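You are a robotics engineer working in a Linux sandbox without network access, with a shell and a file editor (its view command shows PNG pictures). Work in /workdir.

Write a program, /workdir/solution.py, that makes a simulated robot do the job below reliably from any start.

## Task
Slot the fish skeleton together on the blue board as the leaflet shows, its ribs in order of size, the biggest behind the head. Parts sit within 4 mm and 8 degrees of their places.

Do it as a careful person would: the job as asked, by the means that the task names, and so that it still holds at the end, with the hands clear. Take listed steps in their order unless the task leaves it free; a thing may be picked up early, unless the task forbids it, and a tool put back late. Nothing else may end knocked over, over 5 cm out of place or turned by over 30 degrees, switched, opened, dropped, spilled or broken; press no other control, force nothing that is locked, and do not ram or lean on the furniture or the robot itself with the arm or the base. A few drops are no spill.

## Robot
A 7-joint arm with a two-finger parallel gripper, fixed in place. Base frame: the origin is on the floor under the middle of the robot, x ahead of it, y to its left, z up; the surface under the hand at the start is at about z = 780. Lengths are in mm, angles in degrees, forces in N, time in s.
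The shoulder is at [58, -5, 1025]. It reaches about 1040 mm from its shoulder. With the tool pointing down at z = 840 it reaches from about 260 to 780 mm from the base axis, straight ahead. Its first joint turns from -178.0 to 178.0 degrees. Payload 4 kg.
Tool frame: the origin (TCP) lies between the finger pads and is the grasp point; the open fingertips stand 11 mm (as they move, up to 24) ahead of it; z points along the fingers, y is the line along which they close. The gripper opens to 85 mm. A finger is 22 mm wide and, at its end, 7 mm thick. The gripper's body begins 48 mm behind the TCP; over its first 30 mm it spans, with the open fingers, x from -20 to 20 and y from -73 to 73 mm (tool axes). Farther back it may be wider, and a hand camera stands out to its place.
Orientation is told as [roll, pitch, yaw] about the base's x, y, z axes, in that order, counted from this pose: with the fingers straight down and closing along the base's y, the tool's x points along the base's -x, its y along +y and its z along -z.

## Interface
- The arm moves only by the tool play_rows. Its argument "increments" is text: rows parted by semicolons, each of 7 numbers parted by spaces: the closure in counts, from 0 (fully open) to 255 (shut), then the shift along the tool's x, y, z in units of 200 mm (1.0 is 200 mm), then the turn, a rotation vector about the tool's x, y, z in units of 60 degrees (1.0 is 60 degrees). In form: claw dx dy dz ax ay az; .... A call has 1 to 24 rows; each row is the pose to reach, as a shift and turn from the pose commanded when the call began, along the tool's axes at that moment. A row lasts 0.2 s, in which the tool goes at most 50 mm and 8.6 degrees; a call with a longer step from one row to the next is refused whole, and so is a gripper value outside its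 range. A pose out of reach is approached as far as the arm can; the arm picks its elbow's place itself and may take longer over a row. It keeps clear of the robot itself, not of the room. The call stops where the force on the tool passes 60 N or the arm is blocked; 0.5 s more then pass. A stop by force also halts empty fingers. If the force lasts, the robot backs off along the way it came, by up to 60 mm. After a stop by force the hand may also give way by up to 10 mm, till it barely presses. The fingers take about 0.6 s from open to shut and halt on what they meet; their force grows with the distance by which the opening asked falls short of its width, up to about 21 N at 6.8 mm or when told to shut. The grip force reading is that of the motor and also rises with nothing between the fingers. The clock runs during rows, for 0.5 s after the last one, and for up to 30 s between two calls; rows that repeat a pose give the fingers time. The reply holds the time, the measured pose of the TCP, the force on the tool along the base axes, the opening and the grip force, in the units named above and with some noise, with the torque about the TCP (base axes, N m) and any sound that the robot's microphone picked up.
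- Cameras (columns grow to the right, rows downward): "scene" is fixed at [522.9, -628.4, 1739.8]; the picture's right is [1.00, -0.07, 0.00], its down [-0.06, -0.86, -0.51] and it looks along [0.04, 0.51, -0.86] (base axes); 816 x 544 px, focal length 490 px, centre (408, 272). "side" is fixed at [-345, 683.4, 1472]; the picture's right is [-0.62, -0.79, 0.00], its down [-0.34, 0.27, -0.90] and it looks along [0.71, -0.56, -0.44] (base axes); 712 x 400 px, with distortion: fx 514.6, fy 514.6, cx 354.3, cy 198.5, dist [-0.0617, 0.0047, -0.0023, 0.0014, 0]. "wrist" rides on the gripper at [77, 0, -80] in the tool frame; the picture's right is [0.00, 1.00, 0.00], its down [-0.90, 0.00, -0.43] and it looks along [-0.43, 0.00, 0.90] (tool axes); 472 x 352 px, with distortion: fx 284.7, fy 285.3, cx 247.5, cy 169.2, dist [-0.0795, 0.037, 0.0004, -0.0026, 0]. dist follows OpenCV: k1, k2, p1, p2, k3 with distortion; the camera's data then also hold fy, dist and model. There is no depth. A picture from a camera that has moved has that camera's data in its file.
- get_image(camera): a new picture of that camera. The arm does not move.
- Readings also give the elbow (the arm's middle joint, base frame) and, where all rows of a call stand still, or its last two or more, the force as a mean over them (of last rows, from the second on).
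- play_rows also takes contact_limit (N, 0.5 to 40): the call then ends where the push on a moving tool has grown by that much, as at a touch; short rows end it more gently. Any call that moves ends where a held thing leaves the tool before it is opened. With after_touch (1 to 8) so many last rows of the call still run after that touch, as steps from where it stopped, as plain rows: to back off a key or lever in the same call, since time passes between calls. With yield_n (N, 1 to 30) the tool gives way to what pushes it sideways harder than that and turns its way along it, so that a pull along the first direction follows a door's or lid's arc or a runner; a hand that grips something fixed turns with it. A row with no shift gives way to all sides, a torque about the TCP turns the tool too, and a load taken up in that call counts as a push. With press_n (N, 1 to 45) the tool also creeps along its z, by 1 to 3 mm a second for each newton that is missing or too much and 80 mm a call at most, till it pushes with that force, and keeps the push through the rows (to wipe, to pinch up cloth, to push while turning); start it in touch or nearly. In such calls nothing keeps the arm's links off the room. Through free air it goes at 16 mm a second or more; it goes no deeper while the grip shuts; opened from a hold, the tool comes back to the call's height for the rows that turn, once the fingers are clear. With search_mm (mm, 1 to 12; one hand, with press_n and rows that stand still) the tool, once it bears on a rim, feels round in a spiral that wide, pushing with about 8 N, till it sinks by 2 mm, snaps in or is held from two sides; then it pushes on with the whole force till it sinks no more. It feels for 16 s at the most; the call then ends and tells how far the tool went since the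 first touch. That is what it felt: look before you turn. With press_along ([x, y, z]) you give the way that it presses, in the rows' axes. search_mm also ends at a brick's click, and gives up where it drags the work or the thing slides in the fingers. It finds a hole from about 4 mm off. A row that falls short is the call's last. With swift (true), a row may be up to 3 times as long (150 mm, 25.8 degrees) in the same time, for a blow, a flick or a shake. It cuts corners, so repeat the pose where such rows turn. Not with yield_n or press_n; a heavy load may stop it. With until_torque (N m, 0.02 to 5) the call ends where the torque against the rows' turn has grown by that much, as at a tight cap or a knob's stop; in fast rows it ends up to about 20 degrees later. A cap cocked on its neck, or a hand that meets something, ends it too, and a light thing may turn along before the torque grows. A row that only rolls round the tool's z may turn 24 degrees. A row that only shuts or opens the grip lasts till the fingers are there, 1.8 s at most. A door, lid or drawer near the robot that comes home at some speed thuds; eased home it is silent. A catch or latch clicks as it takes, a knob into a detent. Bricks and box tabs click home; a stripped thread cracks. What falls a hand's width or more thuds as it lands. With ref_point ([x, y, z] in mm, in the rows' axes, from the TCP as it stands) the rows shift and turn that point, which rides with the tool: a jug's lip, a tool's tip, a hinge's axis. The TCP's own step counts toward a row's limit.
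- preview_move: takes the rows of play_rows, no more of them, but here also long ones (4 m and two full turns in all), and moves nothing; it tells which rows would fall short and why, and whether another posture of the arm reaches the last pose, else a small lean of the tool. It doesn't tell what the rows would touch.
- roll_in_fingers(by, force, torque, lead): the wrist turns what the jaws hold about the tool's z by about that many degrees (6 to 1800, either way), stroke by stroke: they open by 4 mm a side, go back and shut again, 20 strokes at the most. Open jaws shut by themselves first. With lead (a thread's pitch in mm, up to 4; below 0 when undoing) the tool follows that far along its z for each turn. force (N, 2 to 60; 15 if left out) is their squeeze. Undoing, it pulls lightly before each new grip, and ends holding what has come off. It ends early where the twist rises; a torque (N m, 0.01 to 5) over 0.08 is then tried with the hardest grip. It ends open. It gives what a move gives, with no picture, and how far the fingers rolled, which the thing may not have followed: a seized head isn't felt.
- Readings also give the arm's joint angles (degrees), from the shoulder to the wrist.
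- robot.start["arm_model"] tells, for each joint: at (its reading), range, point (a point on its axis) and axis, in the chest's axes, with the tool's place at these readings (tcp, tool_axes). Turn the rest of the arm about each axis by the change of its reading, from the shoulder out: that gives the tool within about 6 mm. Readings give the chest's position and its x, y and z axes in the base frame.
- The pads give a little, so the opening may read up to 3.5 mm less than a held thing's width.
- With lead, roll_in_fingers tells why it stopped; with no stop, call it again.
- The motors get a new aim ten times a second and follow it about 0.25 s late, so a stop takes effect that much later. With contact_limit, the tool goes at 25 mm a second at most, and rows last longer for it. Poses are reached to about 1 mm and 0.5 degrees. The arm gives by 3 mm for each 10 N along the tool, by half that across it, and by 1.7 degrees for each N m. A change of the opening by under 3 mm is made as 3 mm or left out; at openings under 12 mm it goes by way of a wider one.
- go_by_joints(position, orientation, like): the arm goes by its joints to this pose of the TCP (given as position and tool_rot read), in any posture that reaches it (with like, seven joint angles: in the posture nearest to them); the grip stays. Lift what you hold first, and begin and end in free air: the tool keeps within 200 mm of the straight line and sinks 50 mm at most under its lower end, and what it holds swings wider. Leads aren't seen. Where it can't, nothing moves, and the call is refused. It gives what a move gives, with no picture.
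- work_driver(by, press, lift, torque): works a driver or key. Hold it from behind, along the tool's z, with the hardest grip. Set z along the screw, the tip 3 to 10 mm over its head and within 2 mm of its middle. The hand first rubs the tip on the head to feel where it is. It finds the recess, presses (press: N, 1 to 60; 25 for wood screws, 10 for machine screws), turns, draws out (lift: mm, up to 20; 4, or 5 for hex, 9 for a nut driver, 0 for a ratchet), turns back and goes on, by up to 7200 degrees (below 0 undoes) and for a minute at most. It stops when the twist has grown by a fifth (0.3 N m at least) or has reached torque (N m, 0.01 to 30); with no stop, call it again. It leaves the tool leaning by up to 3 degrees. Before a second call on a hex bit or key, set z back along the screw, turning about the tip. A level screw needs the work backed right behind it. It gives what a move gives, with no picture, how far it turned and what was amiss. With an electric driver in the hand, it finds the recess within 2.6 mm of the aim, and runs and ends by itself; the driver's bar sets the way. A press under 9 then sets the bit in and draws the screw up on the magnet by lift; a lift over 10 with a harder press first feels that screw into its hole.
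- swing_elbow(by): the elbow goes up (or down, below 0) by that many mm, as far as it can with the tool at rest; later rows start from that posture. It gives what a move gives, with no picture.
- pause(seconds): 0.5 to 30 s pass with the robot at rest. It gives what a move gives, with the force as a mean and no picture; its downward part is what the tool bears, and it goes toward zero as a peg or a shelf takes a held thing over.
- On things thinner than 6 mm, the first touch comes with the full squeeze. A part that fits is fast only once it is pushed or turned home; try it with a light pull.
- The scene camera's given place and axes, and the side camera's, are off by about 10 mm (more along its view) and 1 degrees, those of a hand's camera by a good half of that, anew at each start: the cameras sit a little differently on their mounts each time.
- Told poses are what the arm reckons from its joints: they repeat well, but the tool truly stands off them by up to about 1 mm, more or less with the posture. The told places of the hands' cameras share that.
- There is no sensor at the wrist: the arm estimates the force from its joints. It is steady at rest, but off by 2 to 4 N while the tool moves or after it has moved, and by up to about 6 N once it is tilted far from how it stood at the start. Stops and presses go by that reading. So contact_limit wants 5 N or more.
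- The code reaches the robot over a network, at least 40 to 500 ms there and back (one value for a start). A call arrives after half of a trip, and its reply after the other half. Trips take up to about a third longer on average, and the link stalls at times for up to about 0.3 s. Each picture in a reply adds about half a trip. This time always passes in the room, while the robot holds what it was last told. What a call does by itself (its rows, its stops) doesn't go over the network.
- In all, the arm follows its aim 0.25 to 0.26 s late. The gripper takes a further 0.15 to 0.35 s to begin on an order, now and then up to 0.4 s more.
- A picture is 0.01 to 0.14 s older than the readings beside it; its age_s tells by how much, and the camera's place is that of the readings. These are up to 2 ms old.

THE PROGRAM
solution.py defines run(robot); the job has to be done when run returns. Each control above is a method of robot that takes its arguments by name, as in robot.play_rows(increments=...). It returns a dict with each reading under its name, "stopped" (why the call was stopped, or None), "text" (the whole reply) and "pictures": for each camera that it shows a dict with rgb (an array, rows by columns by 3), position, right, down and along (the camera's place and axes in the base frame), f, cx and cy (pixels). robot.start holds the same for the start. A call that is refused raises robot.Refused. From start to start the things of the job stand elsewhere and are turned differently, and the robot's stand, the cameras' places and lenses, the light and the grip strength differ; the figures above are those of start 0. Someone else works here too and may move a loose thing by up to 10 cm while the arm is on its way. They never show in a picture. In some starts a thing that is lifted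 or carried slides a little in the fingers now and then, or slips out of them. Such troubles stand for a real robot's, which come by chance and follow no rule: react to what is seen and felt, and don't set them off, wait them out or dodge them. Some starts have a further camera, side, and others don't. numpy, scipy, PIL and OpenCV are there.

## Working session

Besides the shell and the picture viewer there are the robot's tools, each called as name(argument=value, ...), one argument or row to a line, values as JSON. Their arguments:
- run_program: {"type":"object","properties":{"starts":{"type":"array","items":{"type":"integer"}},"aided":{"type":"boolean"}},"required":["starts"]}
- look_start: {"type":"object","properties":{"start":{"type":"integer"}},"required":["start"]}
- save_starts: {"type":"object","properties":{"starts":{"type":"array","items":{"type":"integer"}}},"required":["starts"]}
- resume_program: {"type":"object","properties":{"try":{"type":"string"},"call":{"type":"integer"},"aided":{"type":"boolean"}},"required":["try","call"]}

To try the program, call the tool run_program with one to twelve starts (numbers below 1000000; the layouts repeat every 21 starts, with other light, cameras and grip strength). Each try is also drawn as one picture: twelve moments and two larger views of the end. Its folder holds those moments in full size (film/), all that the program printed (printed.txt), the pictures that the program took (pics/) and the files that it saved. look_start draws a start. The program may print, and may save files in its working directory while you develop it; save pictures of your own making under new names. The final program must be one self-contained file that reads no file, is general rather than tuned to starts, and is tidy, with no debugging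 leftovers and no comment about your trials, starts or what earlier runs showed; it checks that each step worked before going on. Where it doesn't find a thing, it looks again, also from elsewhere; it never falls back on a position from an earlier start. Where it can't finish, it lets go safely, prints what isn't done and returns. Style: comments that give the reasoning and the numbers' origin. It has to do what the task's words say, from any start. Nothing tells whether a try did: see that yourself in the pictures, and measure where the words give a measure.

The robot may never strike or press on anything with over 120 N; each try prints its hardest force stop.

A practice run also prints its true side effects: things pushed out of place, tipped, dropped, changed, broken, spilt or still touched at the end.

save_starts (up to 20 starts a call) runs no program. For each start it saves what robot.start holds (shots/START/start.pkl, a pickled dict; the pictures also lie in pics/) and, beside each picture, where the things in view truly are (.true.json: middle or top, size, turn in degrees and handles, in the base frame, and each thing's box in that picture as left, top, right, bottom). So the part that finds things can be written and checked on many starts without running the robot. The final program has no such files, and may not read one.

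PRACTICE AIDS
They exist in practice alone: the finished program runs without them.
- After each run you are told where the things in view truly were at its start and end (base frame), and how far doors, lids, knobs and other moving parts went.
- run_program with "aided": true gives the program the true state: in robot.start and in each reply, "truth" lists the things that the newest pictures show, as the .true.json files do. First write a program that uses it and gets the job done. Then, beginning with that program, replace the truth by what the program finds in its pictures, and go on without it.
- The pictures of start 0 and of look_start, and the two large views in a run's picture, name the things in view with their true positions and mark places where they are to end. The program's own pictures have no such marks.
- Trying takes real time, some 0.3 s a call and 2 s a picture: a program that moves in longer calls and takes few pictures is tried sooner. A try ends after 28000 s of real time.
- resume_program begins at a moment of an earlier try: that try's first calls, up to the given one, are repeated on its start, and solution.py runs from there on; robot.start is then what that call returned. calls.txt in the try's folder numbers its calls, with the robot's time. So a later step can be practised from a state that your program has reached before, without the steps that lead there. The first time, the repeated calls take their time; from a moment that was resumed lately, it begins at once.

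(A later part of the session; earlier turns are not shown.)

```bash
cd /workdir && wc -l src/* && cat build.sh && cat solution.py && cat dev/wrap.py && cat src/00_head.py src/10_shape.py src/20_kit.py
```

```text
   67 src/00_head.py
  117 src/10_shape.py
   69 src/20_kit.py
  208 src/30_view.py
  203 src/40_arm.py
  301 src/50_find.py
  305 src/55_scene.py
  323 src/58_plan.py
  243 src/60_job.py
 1836 total
#!/bin/bash
cd /workdir; cat src/*.py > fish.py
import sys; sys.path.insert(0,'/workdir/dev')
from wrap import run
import sys; sys.path.insert(0,'/workdir')
import numpy as np, time, pickle, types
from scipy.spatial.transform import Rotation
np.set_printoptions(precision=2,suppress=True,linewidth=200)
fish=types.ModuleType('fish'); src=open('/workdir/fish.py').read(); exec(compile(src,'/workdir/fish.py','exec'),fish.__dict__); sys.modules['fish']=fish
STD=('position','tool_rot','wrist_force','moment','width','gripper_force','joint','elbow','chest','time_s','truth')
class Spy:
    def __init__(s,r): s._r=r; s.start=r.start; s.Refused=r.Refused; s.n=0; s.t=0; s.log=[(0,'start',{},r.start)]; s.last=r.start; s.things={}
    def watch(s,o):
        R=Rotation.from_euler('xyz',s.last['tool_rot'],degrees=True).as_matrix()@np.diag([-1.,1,-1]); p=np.array(s.last['position'])
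        for t in o.get('truth') or []:
            if 'centre' not in t: continue
            key=(t['name'],tuple(sorted(t['size']))) if t['name']=='fish rib' else (t['name'],)
            c=np.array(t['centre']); old=s.things.setdefault(key,[]); loc=R.T@(c-p)
            now=dict(c=c,yaw=t.get('yaw') or 0,tilt=t.get('tilt') or 0,loc=loc,held=s.last['width']<9 and np.linalg.norm(loc)<90 and abs(loc[1])<4.5 and abs(loc[0])<45 and min(t['size'])<7)
            limit=2 if t['name'] in ('forked prop','plywood seaweed','slotted block') else 1
            d=lambda i:min(np.linalg.norm(old[i]['c']-c),np.linalg.norm(old[i]['loc']-loc)+5 if old[i]['held'] else 1e9)
            k=min(range(len(old)),key=d,default=None)
            if k is None or (d(k)>150 and len(old)<limit):
                old.append(now)
                if 'rib' not in t['name'] and 'prop' not in t['name'] and 'weed' not in t['name']: print('   TRUTH',t['name'],c,t.get('yaw'))
                continue
            w=old[k]; name=t['name']+(' %d'%max(t['size']) if 'rib' in t['name'] else '')
            if now['held'] and w['held']:
                if np.linalg.norm(w['loc']-loc)>2.4: print('   [%d] TRUTH IN HAND'%s.n,name,w['loc'],'->',loc,'yaw',now['yaw'],'tilt',now['tilt']); old[k]=now
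                else: w['c'],w['yaw'],w['tilt']=c,now['yaw'],now['tilt']
            elif now['held']: old[k]=now; print('   [%d] TRUTH HELD'%s.n,name,loc,'at',c,'yaw',now['yaw'],'tilt',now['tilt'])
            elif w['held']: old[k]=now; print('   [%d] TRUTH LEFT'%s.n,name,'at',c,'yaw',now['yaw'],'tilt',now['tilt'],t.get('foot_top_z'))
            elif np.linalg.norm(w['c']-c)>1.8 or abs((w['yaw']-now['yaw']+90)%180-90)>1.5 or abs(w['tilt']-now['tilt'])>1.5:
                print('   [%d] TRUTH MOVED'%s.n,name,w['c'],w['yaw'],'->',c,now['yaw'],'tilt',now['tilt']); old[k]=now
    def __getattr__(s,k):
        f=getattr(s._r,k)
        def g(**kw):
            o=f(**kw); s.n+=1; s.t=o.get('time_s',s.t)
            if 'position' in o: s.last=o
            s.log.append((s.n,k,kw,o))
            s.watch(o)
            if k!='get_image':
                extra=[l[:200] for l in o.get('text','').split('\n') if l.strip() and not l.startswith(STD)]
                if extra and not (len(extra)==1 and extra[0].startswith('mean force')): print('   [%d] TEXT'%s.n,extra,flush=True)
            return o
        return g
def fmt(x):
    if isinstance(x,(float,np.floating)): return '%.2f'%x
    if isinstance(x,(tuple,list)): return '('+', '.join(fmt(v) for v in x)+')'
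    return str(x)
def run(robot,main=None):
    global print
    out=open('notes.txt','w')
    import builtins
    print=lambda *a,**k: builtins.print(*a,file=out,flush=True)
    spy=Spy(robot); t0=time.time()
    fish.note=lambda *a: print('[%d %.0fs]'%(spy.n,spy.t),*[fmt(x) for x in a],flush=True)
    fish.SPY=spy
    try: (main or fish.run)(spy)
    except SystemExit: pass
    except Exception as e:
        import traceback; print(traceback.format_exc()); builtins.print('CRASH',repr(e))
    finally:
        pickle.dump(spy.log,open('log.pkl','wb')); print('real time %.0f s, cpu %.0f s'%(time.time()-t0,time.process_time()))
"""Slots the plywood fish skeleton together on its blue board."""
from functools import lru_cache
from itertools import islice

import cv2
import numpy as np
from scipy.ndimage import gaussian_filter1d, label, map_coordinates
from scipy.optimize import least_squares, linear_sum_assignment
from scipy.spatial import cKDTree
from scipy.spatial.transform import Rotation


# ---------------------------------------------------------------- poses (4 x 4, mm, degrees)

def pose(shift=(0, 0, 0), turn=(0, 0, 0)):
    """A pose from a shift and a rotation vector."""
    m = np.eye(4)
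    m[:3, :3] = cv2.Rodrigues(np.radians(np.asarray(turn, float)))[0]
    m[:3, 3] = shift
    return m


def flat(x=0.0, y=0.0, z=0.0, yaw=0.0):
    """A pose that is turned about the vertical only."""
    return pose((x, y, z), (0, 0, yaw))


def raised(m, height):
    return flat(z=height) @ m


def not_below(m, height):
    return raised(m, max(height - m[2, 3], 0))


def inverse(m):
    return np.linalg.inv(m)


def apply(m, points):
    return np.asarray(points, float) @ m[:3, :3].T + m[:3, 3]


def turn_of(m):
    return Rotation.from_matrix(m[:3, :3]).as_rotvec(degrees=True)


def yaw_of(m):
    return np.degrees(np.arctan2(m[1, 0], m[0, 0]))


def wrap(angle):
    return (angle + 180.0) % 360.0 - 180.0


def length(v):
    return np.linalg.norm(v, axis=-1)


def angle_between(a, b):
    return np.degrees(np.arctan2(length(np.cross(a, b)), np.dot(a, b)))


def turned_about(point, turn):
    return pose(point, turn) @ pose(-np.asarray(point, float))


# ---------------------------------------------------------------- shapes

BLUE, YELLOW, ORANGE, WOOD, GREEN, TABLE, OTHER = range(7)


class Plate:
    """A flat thing: an outline and its slots in the x-y plane, `thick` along z.

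    `frame` carries that plane into the thing's own frame, in which z is up.
    """

    def __init__(self, rings, thick, face, rim, frame):
        self.thick, self.face, self.rim, self.frame = thick, face, rim, frame
        turned = []
        for k, ring in enumerate(rings):
            ring = np.array(ring, float)
            # The material lies to the left of every edge.
            anticlockwise = cv2.contourArea(ring.astype(np.float32), True) > 0
            turned.append(ring if anticlockwise == (k == 0) else ring[::-1])
        self.outline = turned[0]
        self.a = np.vstack(turned)
        self.b = np.vstack([np.roll(ring, -1, 0) for ring in turned])
        step = self.b - self.a
        self.out = np.c_[step[:, 1], -step[:, 0]] / length(step)[:, None]
        self.low = np.r_[self.outline.min(0), -thick / 2]
        self.high = np.r_[self.outline.max(0), thick / 2]
        self.edges = self._edges([len(ring) for ring in turned])
        self.middle = apply(frame, (self.low + self.high) / 2)
        # Points 4 mm apart on the outline of both faces, in the thing's own frame.
        ring = np.vstack([np.linspace(a, b, int(length(b - a) / 4) + 1, endpoint=False)
                          for a, b in zip(self.outline, np.roll(self.outline, -1, 0))])
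        self.border = apply(frame, np.vstack([np.c_[ring, np.full(len(ring), side * thick / 2)]
                                              for side in (1, -1)]))

    def _edges(self, sizes):
        """Rows of (start, end, normal of one face, normal of the other) for every edge."""
        rows, first, half = [], 0, self.thick / 2
        for k, size in enumerate(sizes):
            for i in range(first, first + size):
                a, b, out = self.a[i], self.b[i], np.r_[self.out[i], 0]
                before = np.r_[self.out[first + (i - first - 1) % size], 0]
                for side in (1, -1) if k == 0 else (1,):    # slots are blind
                    rows.append([[*a, side * half], [*b, side * half], [0, 0, side], out])
                if k == 0:
                    rows.append([[*a, -half], [*a, half], before, out])
            first += size
        return np.array(rows, float)

    def inside(self, points):
        """Whether points of the plane lie within the outline (even-odd rule)."""
        a, b = self.outline, np.roll(self.outline, -1, 0)
        x, y = points[:, :1], points[:, 1:2]
        rise = np.where(b[:, 1] == a[:, 1], 1e-9, b[:, 1] - a[:, 1])
        crossed = ((a[:, 1] > y) != (b[:, 1] > y)) & (
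            x < a[:, 0] + (y - a[:, 1]) * (b[:, 0] - a[:, 0]) / rise)
        return crossed.sum(1) % 2 == 1

    def distance(self, points):
        """How far points (in the plate's axes) are from it."""
        a, step = self.outline, np.roll(self.outline, -1, 0) - self.outline
        off = points[:, None, :2] - a
        along = np.clip((off * step).sum(2) / (step ** 2).sum(1), 0, 1)
        beside = length(off - along[..., None] * step).min(1) * ~self.inside(points)
        return np.hypot(beside, np.maximum(np.abs(points[:, 2]) - self.thick / 2, 0))

    def grid(self, spacing, margin=0.0):
        """Points of the middle plane, in the thing's own frame, and how far outside each lies."""
        half = ((self.high - self.low)[:2] / 2 + margin) // spacing
        points = np.mgrid[-half[0]:half[0] + 1, -half[1]:half[1] + 1, :1].reshape(3, -1).T * spacing
        points += (self.low + self.high) / 2
        return apply(self.frame, points), self.distance(points)

    def hit(self, eye, rays):
        """How far along each ray (in the plate's axes) it is met, and whether on a face."""
        rays = np.where(np.abs(rays) < 1e-9, 1e-9, rays)
        t0, t1 = (self.low - eye) / rays, (self.high - eye) / rays
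        enter, leave = np.minimum(t0, t1).max(1), np.maximum(t0, t1).min(1)
        depth, on_face = np.full(len(rays), np.inf), np.zeros(len(rays), bool)
        near = np.flatnonzero((enter <= leave) & (leave > 0))
        if len(near):
            d = rays[near]
            t = np.minimum(t0[near, 2], t1[near, 2])
            face = np.where(self.inside(eye[:2] + t[:, None] * d[:, :2]) & (t > 0), t, np.inf)
            n = len(self.outline)
            a, step, out = self.a[:n], self.b[:n] - self.a[:n], self.out[:n]
            facing = d[:, :2] @ out.T
            t = ((a - eye[:2]) * out).sum(1) / np.minimum(facing, -1e-9)
            along = (((eye[:2] - a) * step).sum(1) + t * (d[:, :2] @ step.T)) / (step ** 2).sum(1)
            met = ((facing < 0) & (t > 0) & (along >= 0) & (along <= 1)
                   & (np.abs(eye[2] + t * d[:, 2:]) <= self.thick / 2))
            rim = np.where(met, t, np.inf).min(1)
            depth[near], on_face[near] = np.minimum(face, rim), face < rim
        return depth, on_face


def box(x, y, size_x, size_y):
    return [(x + i * size_x / 2, y + j * size_y / 2) for i, j in ((-1, -1), (1, -1), (1, 1), (-1, 1))]


def mirrored(half):
    """A symmetric outline from its right half, given from the bottom up."""
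    return half + [(-x, y) for x, y in half[::-1] if x > 0]


def cast(bodies, eye, rays):
    """Depth, index of the body and colour that each ray meets first; bodies are (plate, pose)."""
    depth = np.full(len(rays), np.inf)
    which, colour = np.full(len(rays), -1), np.full(len(rays), TABLE)
    for k, (plate, place) in enumerate(bodies):
        back = inverse(place @ plate.frame)
        t, on_face = plate.hit(apply(back, eye), rays @ back[:3, :3].T)
        nearer = t < depth
        depth[nearer], which[nearer] = t[nearer], k
        colour[nearer] = np.where(on_face[nearer], plate.face, plate.rim)
    return depth, which, colour


# ---------------------------------------------------------------- the kit
# All sizes were measured on the parts in close-up pictures. A base's frame lies in the middle
# of its top, x along it; a part's frame lies in the middle of its foot, x across its face.

PLY = 6.0           # thickness of every part
SLOT = 6.6          # width of every slot
BASE_HEIGHT = 18.0  # of the board, the blocks and the strip
SLOT_DEPTH = 13.0   # of the slots in them
TABLE_Z = 780.0     # from the robot's description
BASE_Z = TABLE_Z + BASE_HEIGHT


def base_plate(size, slots, colour):
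    return Plate([box(0, 0, *size)] + slots, BASE_HEIGHT, colour, colour, flat(z=-BASE_HEIGHT / 2))


def part_plate(outline, colour):
    return Plate([outline], PLY, colour, WOOD, pose(turn=(90, 0, 0)))


def rib_plate(height, width):
    """An oval (a superellipse of power 2.4) with two flat feet, slotted up to its middle."""
    angles = np.radians(np.arange(-75, 76, 15))
    side = zip(width / 2 * np.cos(angles) ** (2 / 2.4),
               height / 2 * (1 + np.sign(angles) * np.abs(np.sin(angles)) ** (2 / 2.4)))
    side = [(x, z) for x, z in side if x > 12 or z > height / 2]
    slot = [(SLOT / 2, height / 2), (SLOT / 2, 4), (SLOT / 2 + 2.5, 0), (10.8, 0)]
    return part_plate(mirrored(slot + side + [(0, height)]), ORANGE)


PROP = part_plate(mirrored([(18.5, 0), (20, 1.5), (20, 21), (13, 52), (14.3, 84), (11.5, 89),
                            (5.8, 89), (3.3, 85), (3.3, 68)]), WOOD)
WEED = part_plate(mirrored([(10.5, 0), (12, 1.5), (12, 18), (22, 34), (24, 56), (6, 33),
                            (8, 55), (0, 72)]), GREEN)
RIBS = [rib_plate(140 - 9 * k, 58 - 3 * k) for k in range(9)]
BOARD_SLOTS = np.array([(-158, 0, 0), (158, 0, 0), (-75, 52, 0), (75, -52, 0)], float)
BOARD = base_plate((370, 136), [box(x, y, SLOT, 41) for x, y, _ in BOARD_SLOTS[:2]]
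                   + [box(x, y, 25, SLOT) for x, y, _ in BOARD_SLOTS[2:]], BLUE)
FORK_Z = 68.0                               # the bottom of a prop's fork over its foot
NOTCH_Z = 27.0                              # the top of a notch over the backbone's foot
NOTCH_X = 158.0                             # the backbone's notches and the board's end slots
RIB_X = -106.0 + 27.0 * np.arange(9)        # the backbone's slots, from the head back
SPINE_Z = 52.0                              # the backbone's middle line over its foot
BAR = 14.0                                  # half the height of its bar


def spine_plate():
    half = SLOT / 2
    top = [(x + dx, z) for x in RIB_X[::-1] for dx, z in (
        (half + 1.5, 14), (half, 11.5), (half, 0), (-half, 0), (-half, 11.5), (-half - 1.5, 14))]
    head = [(-118, 14), (-120, 30), (-128, 54), (-150, 50), (-174, 38.5), (-190, 24.5),
            (-202.5, 5), (-184.5, -3), (-201.5, -12.5), (-190, -28), (-176, -39), (-163, -45.2),
            (-NOTCH_X - half, -42.5), (-NOTCH_X - half, -25), (-NOTCH_X + half, -25),
            (-NOTCH_X + half, -47.5), (-153.2, -50), (-140, -52), (-127.5, -52), (-120, -31),
            (-118, -14)]
    tail = [(124, -14), (153.2, -34.8), (NOTCH_X - half, -32.5), (NOTCH_X - half, -25),
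            (NOTCH_X + half, -25), (NOTCH_X + half, -37.5), (162.8, -40), (182, -52), (194.6, -52),
            (176.5, 0), (194.6, 52), (182, 52), (124, 14)]
    return part_plate([(x, z + SPINE_Z) for x, z in top + head + tail], YELLOW)


SPINE = spine_plate()
STRIP = base_plate((410, 50), [box(0, 0, 390, SLOT)], WOOD)


def block_plate(count):
    ribs = [box(38 * (k - (count - 1) / 2), -32, SLOT, 47.6) for k in range(count)]
    return base_plate((200, 170), ribs + [box(-45, 50, SLOT, 41), box(40, 50, 25, SLOT)], WOOD)
```

```bash
cd /workdir && cat src/30_view.py src/40_arm.py
```

```text
# ---------------------------------------------------------------- pictures

def colours_of(rgb):
    """Each pixel's colour class and its tint: log ratios that shade and exposure leave alone."""
    light = np.log(cv2.GaussianBlur(rgb.astype(np.float32), (0, 0), 0.7) + 6)
    tint = np.dstack([light[..., 0] - light[..., 1], light[..., 1] - light[..., 2]])
    # The grey table fills most of every picture and gives the white balance.
    grey = (length(tint) < 0.22) & (light[..., 1] > np.log(70))
    level = np.log(140)
    if grey.mean() > 0.02:
        tint, level = tint - np.median(tint[grey], 0), np.median(light[..., 1][grey])
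    hue, strength = np.degrees(np.arctan2(tint[..., 1], tint[..., 0])), length(tint)
    # Measured tints: blue (-0.33, -0.43), yellow (0.26, 0.95), orange (0.68, 0.85),
    # wood (0.34, 0.32), green (-0.45, 0.65). The limits lie halfway between them.
    return np.select(
        [light.max(2) < level - 1.3, strength < 0.22, (hue > -160) & (hue < -95),
         (hue > 100) & (hue < 145), (hue > 66) & (hue <= 100) & (strength > 0.55),
         (hue > 25) & (hue <= 66) & (tint[..., 0] > 0.56), (hue > 15) & (hue <= 80)],
        [OTHER, TABLE, BLUE, GREEN, YELLOW, ORANGE, WOOD], OTHER), tint


class View:
    """A picture with its camera. `told` is the camera's pose as the robot reports it."""

    def __init__(self, picture, mount=None):
        self.rgb = picture["rgb"]
        self.size = np.array(self.rgb.shape[1::-1])
        self.focal = np.array([picture["f"], picture.get("fy", picture["f"])])
        self.centre = np.array([picture["cx"], picture["cy"]])
        self.dist = np.array(picture.get("dist", np.zeros(5)), float)
        self.told = np.eye(4)
        axes = np.column_stack([picture[k] for k in ("right", "down", "along")])
        self.told[:3, :3] = Rotation.from_matrix(axes).as_matrix()
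        self.told[:3, 3] = picture["position"]
        self.camera = self.told if mount is None else self.told @ mount
        self.hand = []      # the fingers, which hide things
        self.colours, self.tint = colours_of(self.rgb)

    def project(self, points, camera=None):
        p = apply(inverse(self.camera if camera is None else camera), points)
        z = np.maximum(p[..., 2], 1e-3)
        # Far outside the picture the lens model folds back, so points are held short of that.
        x, y = np.clip(p[..., 0] / z, -2, 2), np.clip(p[..., 1] / z, -2, 2)
        k1, k2, p1, p2, k3 = self.dist
        r2 = x * x + y * y
        gain = 1 + r2 * (k1 + r2 * (k2 + r2 * k3))
        bent = [x * gain + 2 * p1 * x * y + p2 * (r2 + 2 * x * x),
                y * gain + p1 * (r2 + 2 * y * y) + 2 * p2 * x * y]
        return np.stack(bent, -1) * self.focal + self.centre

    def rays(self, pixels):
        """Directions, in the base frame, in which pixels look."""
        unit = (np.asarray(pixels, float) - self.centre) / self.focal
        xy = cv2.undistortPoints(unit[:, None], np.eye(3), self.dist)[:, 0] if len(unit) else unit
        return np.c_[xy, np.ones(len(xy))] @ self.camera[:3, :3].T

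    def within(self, pixels, margin=0):
        return ((pixels >= margin) & (pixels <= self.size - 1 - margin)).all(-1)

    def colours_at(self, points):
        """The colour seen at points of the base frame; OTHER where they can't be seen."""
        eye, pixels = self.camera[:3, 3], self.project(points)
        seen = self.within(pixels)
        seen[seen] = np.isinf(cast(self.hand, eye, points[seen] - eye)[0])
        column, row = np.round(np.where(seen[:, None], pixels, 0)).astype(int).T
        return np.where(seen, self.colours[row, column], OTHER)

    def pixels_around(self, points, step=1):
        """A grid of pixels over the box in which the points appear."""
        pixels = self.project(points)
        low = np.clip(pixels.min(0), 0, self.size).astype(int)
        high = np.clip(pixels.max(0) + 1, 0, self.size).astype(int)
        return np.mgrid[low[0]:high[0]:step, low[1]:high[1]:step].reshape(2, -1).T


class Edges:
    """Points on the edges of some bodies that views can see, with the picture across each."""

    STEP = 0.25     # px between samples across an edge

    def __init__(self, views, bodies, others=(), reach=3.0):
        self.views, self.reach = views, reach
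        self.offsets = np.arange(-reach - 1, reach + 1.01, self.STEP)
        self.points, pixels, normals = zip(*(self._in_sight(view, bodies, others) for view in views))
        self.slope = np.vstack([self._slopes(*each) for each in zip(views, pixels, normals)])
        self.view_of = np.repeat(np.arange(len(views)), [len(p) for p in pixels])
        self.pixels, self.normals = np.vstack(pixels), np.vstack(normals)

    @staticmethod
    def _in_sight(view, bodies, others):
        eye = view.camera[:3, 3]
        points, ways = [np.zeros((0, 3))], [np.zeros((0, 3))]
        for plate, place in bodies:
            m = place @ plate.frame
            a, b = apply(m, plate.edges[:, 0]), apply(m, plate.edges[:, 1])
            faces = plate.edges[:, 2:] @ m[:3, :3].T
            facing = (np.einsum("nfi,ni->nf", faces, eye - a) > 0).sum(1)
            # A shallow bend between two visible faces leaves no line in the picture.
            shown = (facing == 1) | ((facing == 2) & ((faces[:, 0] * faces[:, 1]).sum(1) < 0.6))
            a, b = a[shown], b[shown]
            span = np.minimum(length(view.project(a) - view.project(b)), 2 * view.size[0])
            for p, q, count in zip(a, b, np.round(span / 3).astype(int)):
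                points.append(p + (np.arange(count)[:, None] + 0.5) / max(count, 1) * (q - p))
                ways.append(np.tile((q - p) / length(q - p), (count, 1)))
        points, ways = np.vstack(points), np.vstack(ways)
        pixels = view.project(points)
        keep = np.flatnonzero(view.within(pixels, 3) & (points[:, 2] > TABLE_Z + 1))
        distance = length(points[keep] - eye)
        depth = cast([*bodies, *others, *view.hand], eye, (points[keep] - eye) / distance[:, None])[0]
        keep = keep[depth > distance - 0.5]
        points, pixels = points[keep], pixels[keep]
        along = view.project(points + 0.1 * ways[keep]) - pixels
        normals = along[:, ::-1] * [1, -1] / np.maximum(length(along), 1e-9)[:, None]
        # Two edges under 3 px apart blur into one that lies where neither does.
        keep = np.ones(len(points), bool)
        i, j = cKDTree(pixels).query_pairs(3.5, output_type="ndarray").T
        for p, q in ((i, j), (j, i)):
            apart = np.abs(((pixels[q] - pixels[p]) * normals[p]).sum(1))
            keep[p[(apart > 0.7) & (apart < 3.0)]] = False
        return points[keep], pixels[keep], normals[keep]

    def _slopes(self, view, pixels, normals):
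        """How fast the colour changes across each edge, from -reach to reach."""
        at = (pixels[:, None, None] + self.offsets[:, None, None] * normals[:, None, None]
              + np.arange(-1.5, 2)[:, None] * (normals[:, ::-1] * [1, -1])[:, None, None])
        image = view.rgb.astype(np.float32)
        colour = np.stack([map_coordinates(image[..., c], [at[..., 1], at[..., 0]], order=1,
                                           mode="nearest").mean(2) for c in range(3)], -1)
        return length(gaussian_filter1d(colour, 0.6 / self.STEP, axis=1, order=1)) / self.STEP

    def peaks(self):
        """How far off each point the strongest edge within reach lies, and its weight."""
        s = self.slope
        is_peak = (s[:, 1:-1] >= s[:, :-2]) & (s[:, 1:-1] > s[:, 2:])
        away = np.abs(self.offsets[1:-1]) / self.reach
        merit = np.where(is_peak & (away <= 1), s[:, 1:-1] / (1 + away ** 2), 0)
        rows, k = np.arange(len(s)), merit.argmax(1) + 1
        before, top, after = s[rows, k - 1], s[rows, k], s[rows, k + 1]
        shift = 0.5 * (after - before) / np.maximum(2 * top - before - after, 1e-9)
        # Grain and wood figure stay under 4 levels a pixel; edges from 15 on are fully trusted.
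        weight = np.clip((top - 4) / 11, 0, 1) * (merit.max(1, initial=0) > 0)
        return self.offsets[k] + np.clip(shift, -1, 1) * self.STEP, weight

    def moved(self, motion, cameras=None):
        """How far the points go across their edges when the bodies move or the cameras do."""
        pixels = np.vstack([view.project(apply(motion, points), cameras and cameras[k])
                            for k, (view, points) in enumerate(zip(self.views, self.points))])
        return ((pixels - self.pixels) * self.normals).sum(1)


def fit(views, bodies, others, centre, axes, doubt, reach):
    """The motion of the bodies that lays their edges on the pictures', and how well it does.

    `axes` picks the free ones of x, y, z and the three turns in the frame `centre`; `doubt` is
    how far off each may be (mm, degrees), `reach` how far to search (px) along the first three.
    How well is the share of the visible edge points that have an edge of the picture close by.
    It is counted for each axis over the points that tell about it, and the worst counts: a
    board's long sides fit however far it has slid along them.
    """
    doubt = np.asarray(doubt, float)

    def motion(values):
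        six = np.zeros(6)
        six[list(axes[:len(values)])] = values
        return centre @ pose(six[:3], six[3:]) @ inverse(centre)

    def edges_at(values, px):
        return Edges(views, [(p, motion(values) @ m) for p, m in bodies], others, px)

    values = np.zeros(len(axes))
    for window in ([reach] if reach > 2 else []) + [2.0, 1.5, 1.2]:
        edges = edges_at(values, window)
        if len(edges.pixels) < 8:
            return np.eye(4), 0.0
        if window > 2:
            values[:3] = _best_on_grid(edges, motion, doubt[:3])
            continue
        found, weight = edges.peaks()
        undo = inverse(motion(values))
        # Neighbouring points err together, so each counts as good to 0.7 px only.
        values = least_squares(
            lambda v: np.r_[(edges.moved(motion(v) @ undo) - found) * np.sqrt(weight), 0.7 * v / doubt],
            values, loss="soft_l1", f_scale=0.3, max_nfev=12).x
    at = edges.moved(motion(values) @ undo)
    # Several views disagree by the errors of their told poses as well.
    fits = (np.abs(at - found) < (0.7 if len(views) == 1 else 1.0)) & (weight > 0)
    telling = np.array([edges.moved(motion(values + 0.1 * e) @ undo) - at for e in np.eye(len(axes))]) ** 2
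    return motion(values), float(np.min(telling @ fits / (telling.sum(1) + 1e-9)))


def _best_on_grid(edges, motion, doubt):
    """Tries all motions within the doubt at once, so that no edge is taken for its neighbour."""
    pick = slice(None, None, len(edges.pixels) // 400 + 1)
    rate = np.array([edges.moved(motion(0.1 * e)) for e in np.eye(len(doubt))])[:, pick] * 10
    merit = gaussian_filter1d(np.minimum(edges.slope[pick], 18), 0.5 / Edges.STEP, axis=1)
    merit[:, [0, -1]] = 0
    ticks = []
    for limit, px in zip(doubt, np.percentile(np.abs(rate), 80, axis=1)):
        count = int(min(limit * px, edges.reach) / 1.1)
        ticks.append(np.arange(-count, count + 1) * 1.1 / max(px, 1e-6))
    grid = np.stack(np.meshgrid(*ticks), -1).reshape(-1, len(doubt))
    rows, score = np.arange(len(merit)), []
    for chunk in np.array_split(grid, len(grid) // 2000 + 1):
        at = np.round((chunk @ rate - edges.offsets[0]) / Edges.STEP).astype(int)
        score.append(merit[rows, np.clip(at, 0, merit.shape[1] - 1)].mean(1))
    return grid[np.argmax(np.concatenate(score) * (1 - 0.03 * length(grid / doubt)))]


# ---------------------------------------------------------------- the arm

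DOWN = pose(turn=(180, 0, 0))       # fingers down, camera on the far side: joint 7 is at 0
TOOL_AT_ZERO = np.diag([-1.0, 1.0, -1.0])
CAMERA = pose((77, 0, -80), (0, -25.5, 0))      # its place and line of sight, from the description
TIP = 24.0                          # the nearly shut fingertips stand this far ahead of the TCP
PAD = 11.0                          # half the width of a finger
FULLY_OPEN = 85.0


class Trouble(Exception):
    """A step didn't go as planned; the text says what was seen or felt."""


class Slipped(Trouble):
    """The held part has left the fingers."""


class Moved(Exception):
    """A base has been found somewhere else, so the step has to be planned anew."""


def tip_at(opening):
    """How far the fingertips stand ahead of the TCP; they come forward as they shut."""
    return TIP - 13 * (opening / FULLY_OPEN) ** 2.5


@lru_cache(maxsize=None)
def hand_plates(opening):
    """Pads, linkages, gripper base with its cable box, camera and wrist module, from pictures."""
    inner, tip = opening / 2, tip_at(opening)
    across = pose(turn=np.full(3, 120 / np.sqrt(3)))    # outlines in the tool's y-z plane
    pad = [(inner, tip), (inner + 7, tip), (inner + 12.5, tip - 6), (inner + 12.5, tip - 38),
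           (inner, tip - 38)]
    linkage = [(inner, tip - 38), (inner + 12.5, tip - 38), (inner + 30, tip - 45),
               (inner + 35, tip - 52), (61 + 0.28 * inner, -66 - 0.4 * inner), (36, -100), (0, -100),
               (0, -48)]
    blocks = ((box(-8, -191, 92, 216), 76), (box(68, -100, 60, 36), 30), (box(40, -150, 80, 36), 100))
    return ([Plate([[(side * y, z) for y, z in ring]], thick, OTHER, OTHER, across)
             for ring, thick in ((pad, 2 * PAD), (linkage, 36)) for side in (1, -1)]
            + [Plate([ring], thick, OTHER, OTHER, pose(turn=(90, 0, 0))) for ring, thick in blocks])


def hand_bodies(tool, opening):
    return [(plate, tool) for plate in hand_plates(round(2 * opening) / 2)]


def heading_and_lean(tool):
    """Splits an orientation into a turn about the vertical and a lean about a level axis."""
    axis = np.cross([0, 0, -1.0], tool[:3, 2])
    lean = axis / max(length(axis), 1e-9) * np.degrees(np.arctan2(length(axis), -tool[2, 2]))
    return yaw_of(pose(turn=-lean) @ tool), lean


def tool_pose(position, heading, lean=(0, 0, 0)):
    return pose(position, lean) @ flat(yaw=heading) @ DOWN


class Arm:
    """Moves to poses in the base frame and keeps the newest readings."""

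    def __init__(self, robot):
        self.robot = robot
        model = robot.start["arm_model"]
        joints = np.array(model["point"]) + robot.start["chest position"]
        tcp = np.array(model["tcp"]) + robot.start["chest position"]
        self.shoulder = np.r_[joints[0, :2], joints[1, 2]]
        self.hand_length = length(joints[5] - tcp)
        self.upper, self.fore = length(joints[3] - joints[1]), length(joints[5] - joints[3])
        # 4 mm short of the stretched arm, where the elbow still bends by 12 degrees.
        self.span = self.upper + self.fore - 4
        self.claw, self.holding = 0, False
        self._read(robot.start, known=False)

    def _read(self, reply, known):
        """Keeps a reply, and the estimate of the commanded pose from which rows count.

        Each move lands about 0.5 mm off at random, so the commanded pose is carried along and
        only drawn towards the readings; after a stop it is taken from them anew.
        """
        self.reply, self.width = reply, reply["width"]
        self.tool = pose(reply["position"])
        self.tool[:3, :3] = Rotation.from_euler("xyz", reply["tool_rot"], degrees=True).as_matrix() @ TOOL_AT_ZERO
        error = inverse(self.aim) @ self.tool if known else None
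        if not known or length(error[:3, 3]) > 6:
            self.aim, self.readings = self.tool, 1
        else:
            self.readings = min(self.readings + 1, 8)
            self.aim = self.aim @ pose(error[:3, 3] / self.readings, turn_of(error) / self.readings)
        return reply

    def azimuth(self, position):
        return np.degrees(np.arctan2(position[1] - self.shoulder[1], position[0] - self.shoulder[0]))

    def outward_lean(self, position, angle):
        return apply(flat(yaw=self.azimuth(position)), (0, -angle, 0))

    def overreach(self, tool):
        """How far the wrist would lie beyond the arm's span."""
        return length(apply(tool, (0, 0, -self.hand_length)) - self.shoulder) - self.span

    def strain(self, tool):
        """How far joint 7 is from its middle at a pose; infinite where the arm can't take it.

        The elbow is taken to be on top. The limits lie about 10 degrees inside the joints' ranges.
        """
        line = apply(tool, (0, 0, -self.hand_length)) - self.shoulder
        reach = length(line)
        if not 0.39 * self.span < reach < self.span + 0.1:      # the elbow bends by 135 degrees at most
            return np.inf
        left = np.array([-line[1], line[0], 0]) / length(line[:2])
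        bend = np.arccos((self.fore ** 2 + reach ** 2 - self.upper ** 2) / (2 * self.fore * reach))
        forearm = line * np.cos(bend) + np.cross(left, line) * np.sin(bend)
        hinge = np.cross(forearm, tool[:3, 2])
        fifth, sixth = angle_between(hinge, left), angle_between(forearm, tool[:3, 2])
        seventh = angle_between(hinge, -tool[:3, 1])
        # Under 15 degrees in joint 6 the wrist is nearly straight and its other joints race.
        return seventh if fifth < 150 and 15 < sixth < 108 and seventh < 163 else np.inf

    def within_reach(self, tool):
        """The pose, leaning outwards about the TCP just as far as the arm needs."""
        position = tool[:3, 3].copy()
        for _ in range(40):
            if self.overreach(tool) < 0.05:
                break
            angle = max(self.overreach(tool) / 5.5, 0.02)   # a degree brings the wrist 5.4 mm at most
            tool = turned_about(position, self.outward_lean(position, angle)) @ tool
        return tool

    def rows_to(self, start, goal, step):
        """Poses along the straight line, turning the way that keeps joint 7 off its ends."""
        (h0, lean0), (h1, lean1) = heading_and_lean(start), heading_and_lean(goal)
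        p0, p1 = start[:3, 3], goal[:3, 3]
        h0 = self.azimuth(p0) + wrap(h0 - self.azimuth(p0))
        h1 = self.azimuth(p1) + wrap(h1 - self.azimuth(p1))
        count = int(max(length(p1 - p0) / step, np.hypot(h1 - h0, length(lean1 - lean0)) / 6)) + 1
        while True:
            rows = [self.within_reach(tool_pose(p0 + u * (p1 - p0), h0 + u * (h1 - h0),
                                                lean0 + u * (lean1 - lean0)))
                    for u in np.linspace(0, 1, count + 1)]
            if count > 200 or all(length(turn_of(inverse(a) @ b)) < 7.5 for a, b in zip(rows, rows[1:])):
                return rows[1:]
            count += count // 3 + 1

    def play(self, rows, **options):
        """Runs poses as rows; tells whether all of them ran."""
        for first in range(0, len(rows), 24):
            steps = [inverse(self.aim) @ row for row in rows[first:first + 24]]
            text = "; ".join("%d " % self.claw + " ".join(
                "%.6f" % v for v in np.r_[s[:3, 3] / 200, turn_of(s) / 60]) for s in steps)
            reply = self.robot.play_rows(increments=text, **options)
            self.aim = self.aim @ steps[-1]
            ran = not reply["stopped"] and "out of reach" not in reply["text"]
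            self._read(reply, known=ran and "press_n" not in options)
            if self.holding and ("left the tool" in (reply["stopped"] or "") or self.width < PLY / 2):
                raise Slipped("it slipped out of the fingers")
            if not ran:
                return False
        return True

    def move(self, *goals, step=40.0, opening=None):
        """Goes through the goals in free air and comes to rest at the last."""
        if opening is not None:
            self.claw = self.claw_for(opening)
        rows = [self.aim]
        for goal in goals:
            rows += self.rows_to(rows[-1], goal, step)
        # One more row lets the arm, which follows 0.25 s late, stand before a picture.
        if not self.play(rows[1:] + rows[-1:]):
            raise Trouble("the arm stopped on its way: %s" % (self.reply["stopped"] or "out of reach"))

    def feel(self, goal, step, limit):
        """Creeps to the goal; tells whether it got there without a touch of `limit` N."""
        return self.play(self.rows_to(self.aim, goal, step), contact_limit=limit)

    @staticmethod
    def claw_for(opening):
        """Counts for an opening: 220 gives 11.2 mm, and each count less 0.345 mm more."""
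        return 255 if opening == 0 else int(np.clip(round(220 - (opening - 11.2) / 0.345), 0, 255))

    def grip(self, opening):
        self.claw, self.holding = self.claw_for(opening), False
        self.play([self.aim] * 2)
        self.holding = opening == 0 and self.width > PLY / 2

    def take_posture(self):
        """Brings the elbow on top and joint 7 to its middle, from where all the table is in reach."""
        azimuth = self.azimuth(self.tool[:3, 3])
        position = apply(flat(*self.shoulder[:2], yaw=azimuth), (480, 0, TABLE_Z + 370))
        self.play([self.aim @ pose((0, 0, -k * 30)) for k in (1, 2, 3)])
        reply = self.robot.go_by_joints(position=position.tolist(), orientation=[0, 0, wrap(azimuth + 180)],
                                        like=[azimuth, 25, 0, 65, 0, 90, 0])
        self._read(reply, known=False)

    def looking_at(self, target, distance, heading, lean=(0, 0, 0)):
        """The pose from which the wrist camera has the target in its middle."""
        for _ in range(4):
            turned = tool_pose((0, 0, 0), heading, lean)
            tool = self.within_reach(pose(target - apply(turned @ CAMERA, (0, 0, distance))) @ turned)
            heading, lean = heading_and_lean(tool)
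        return tool
```

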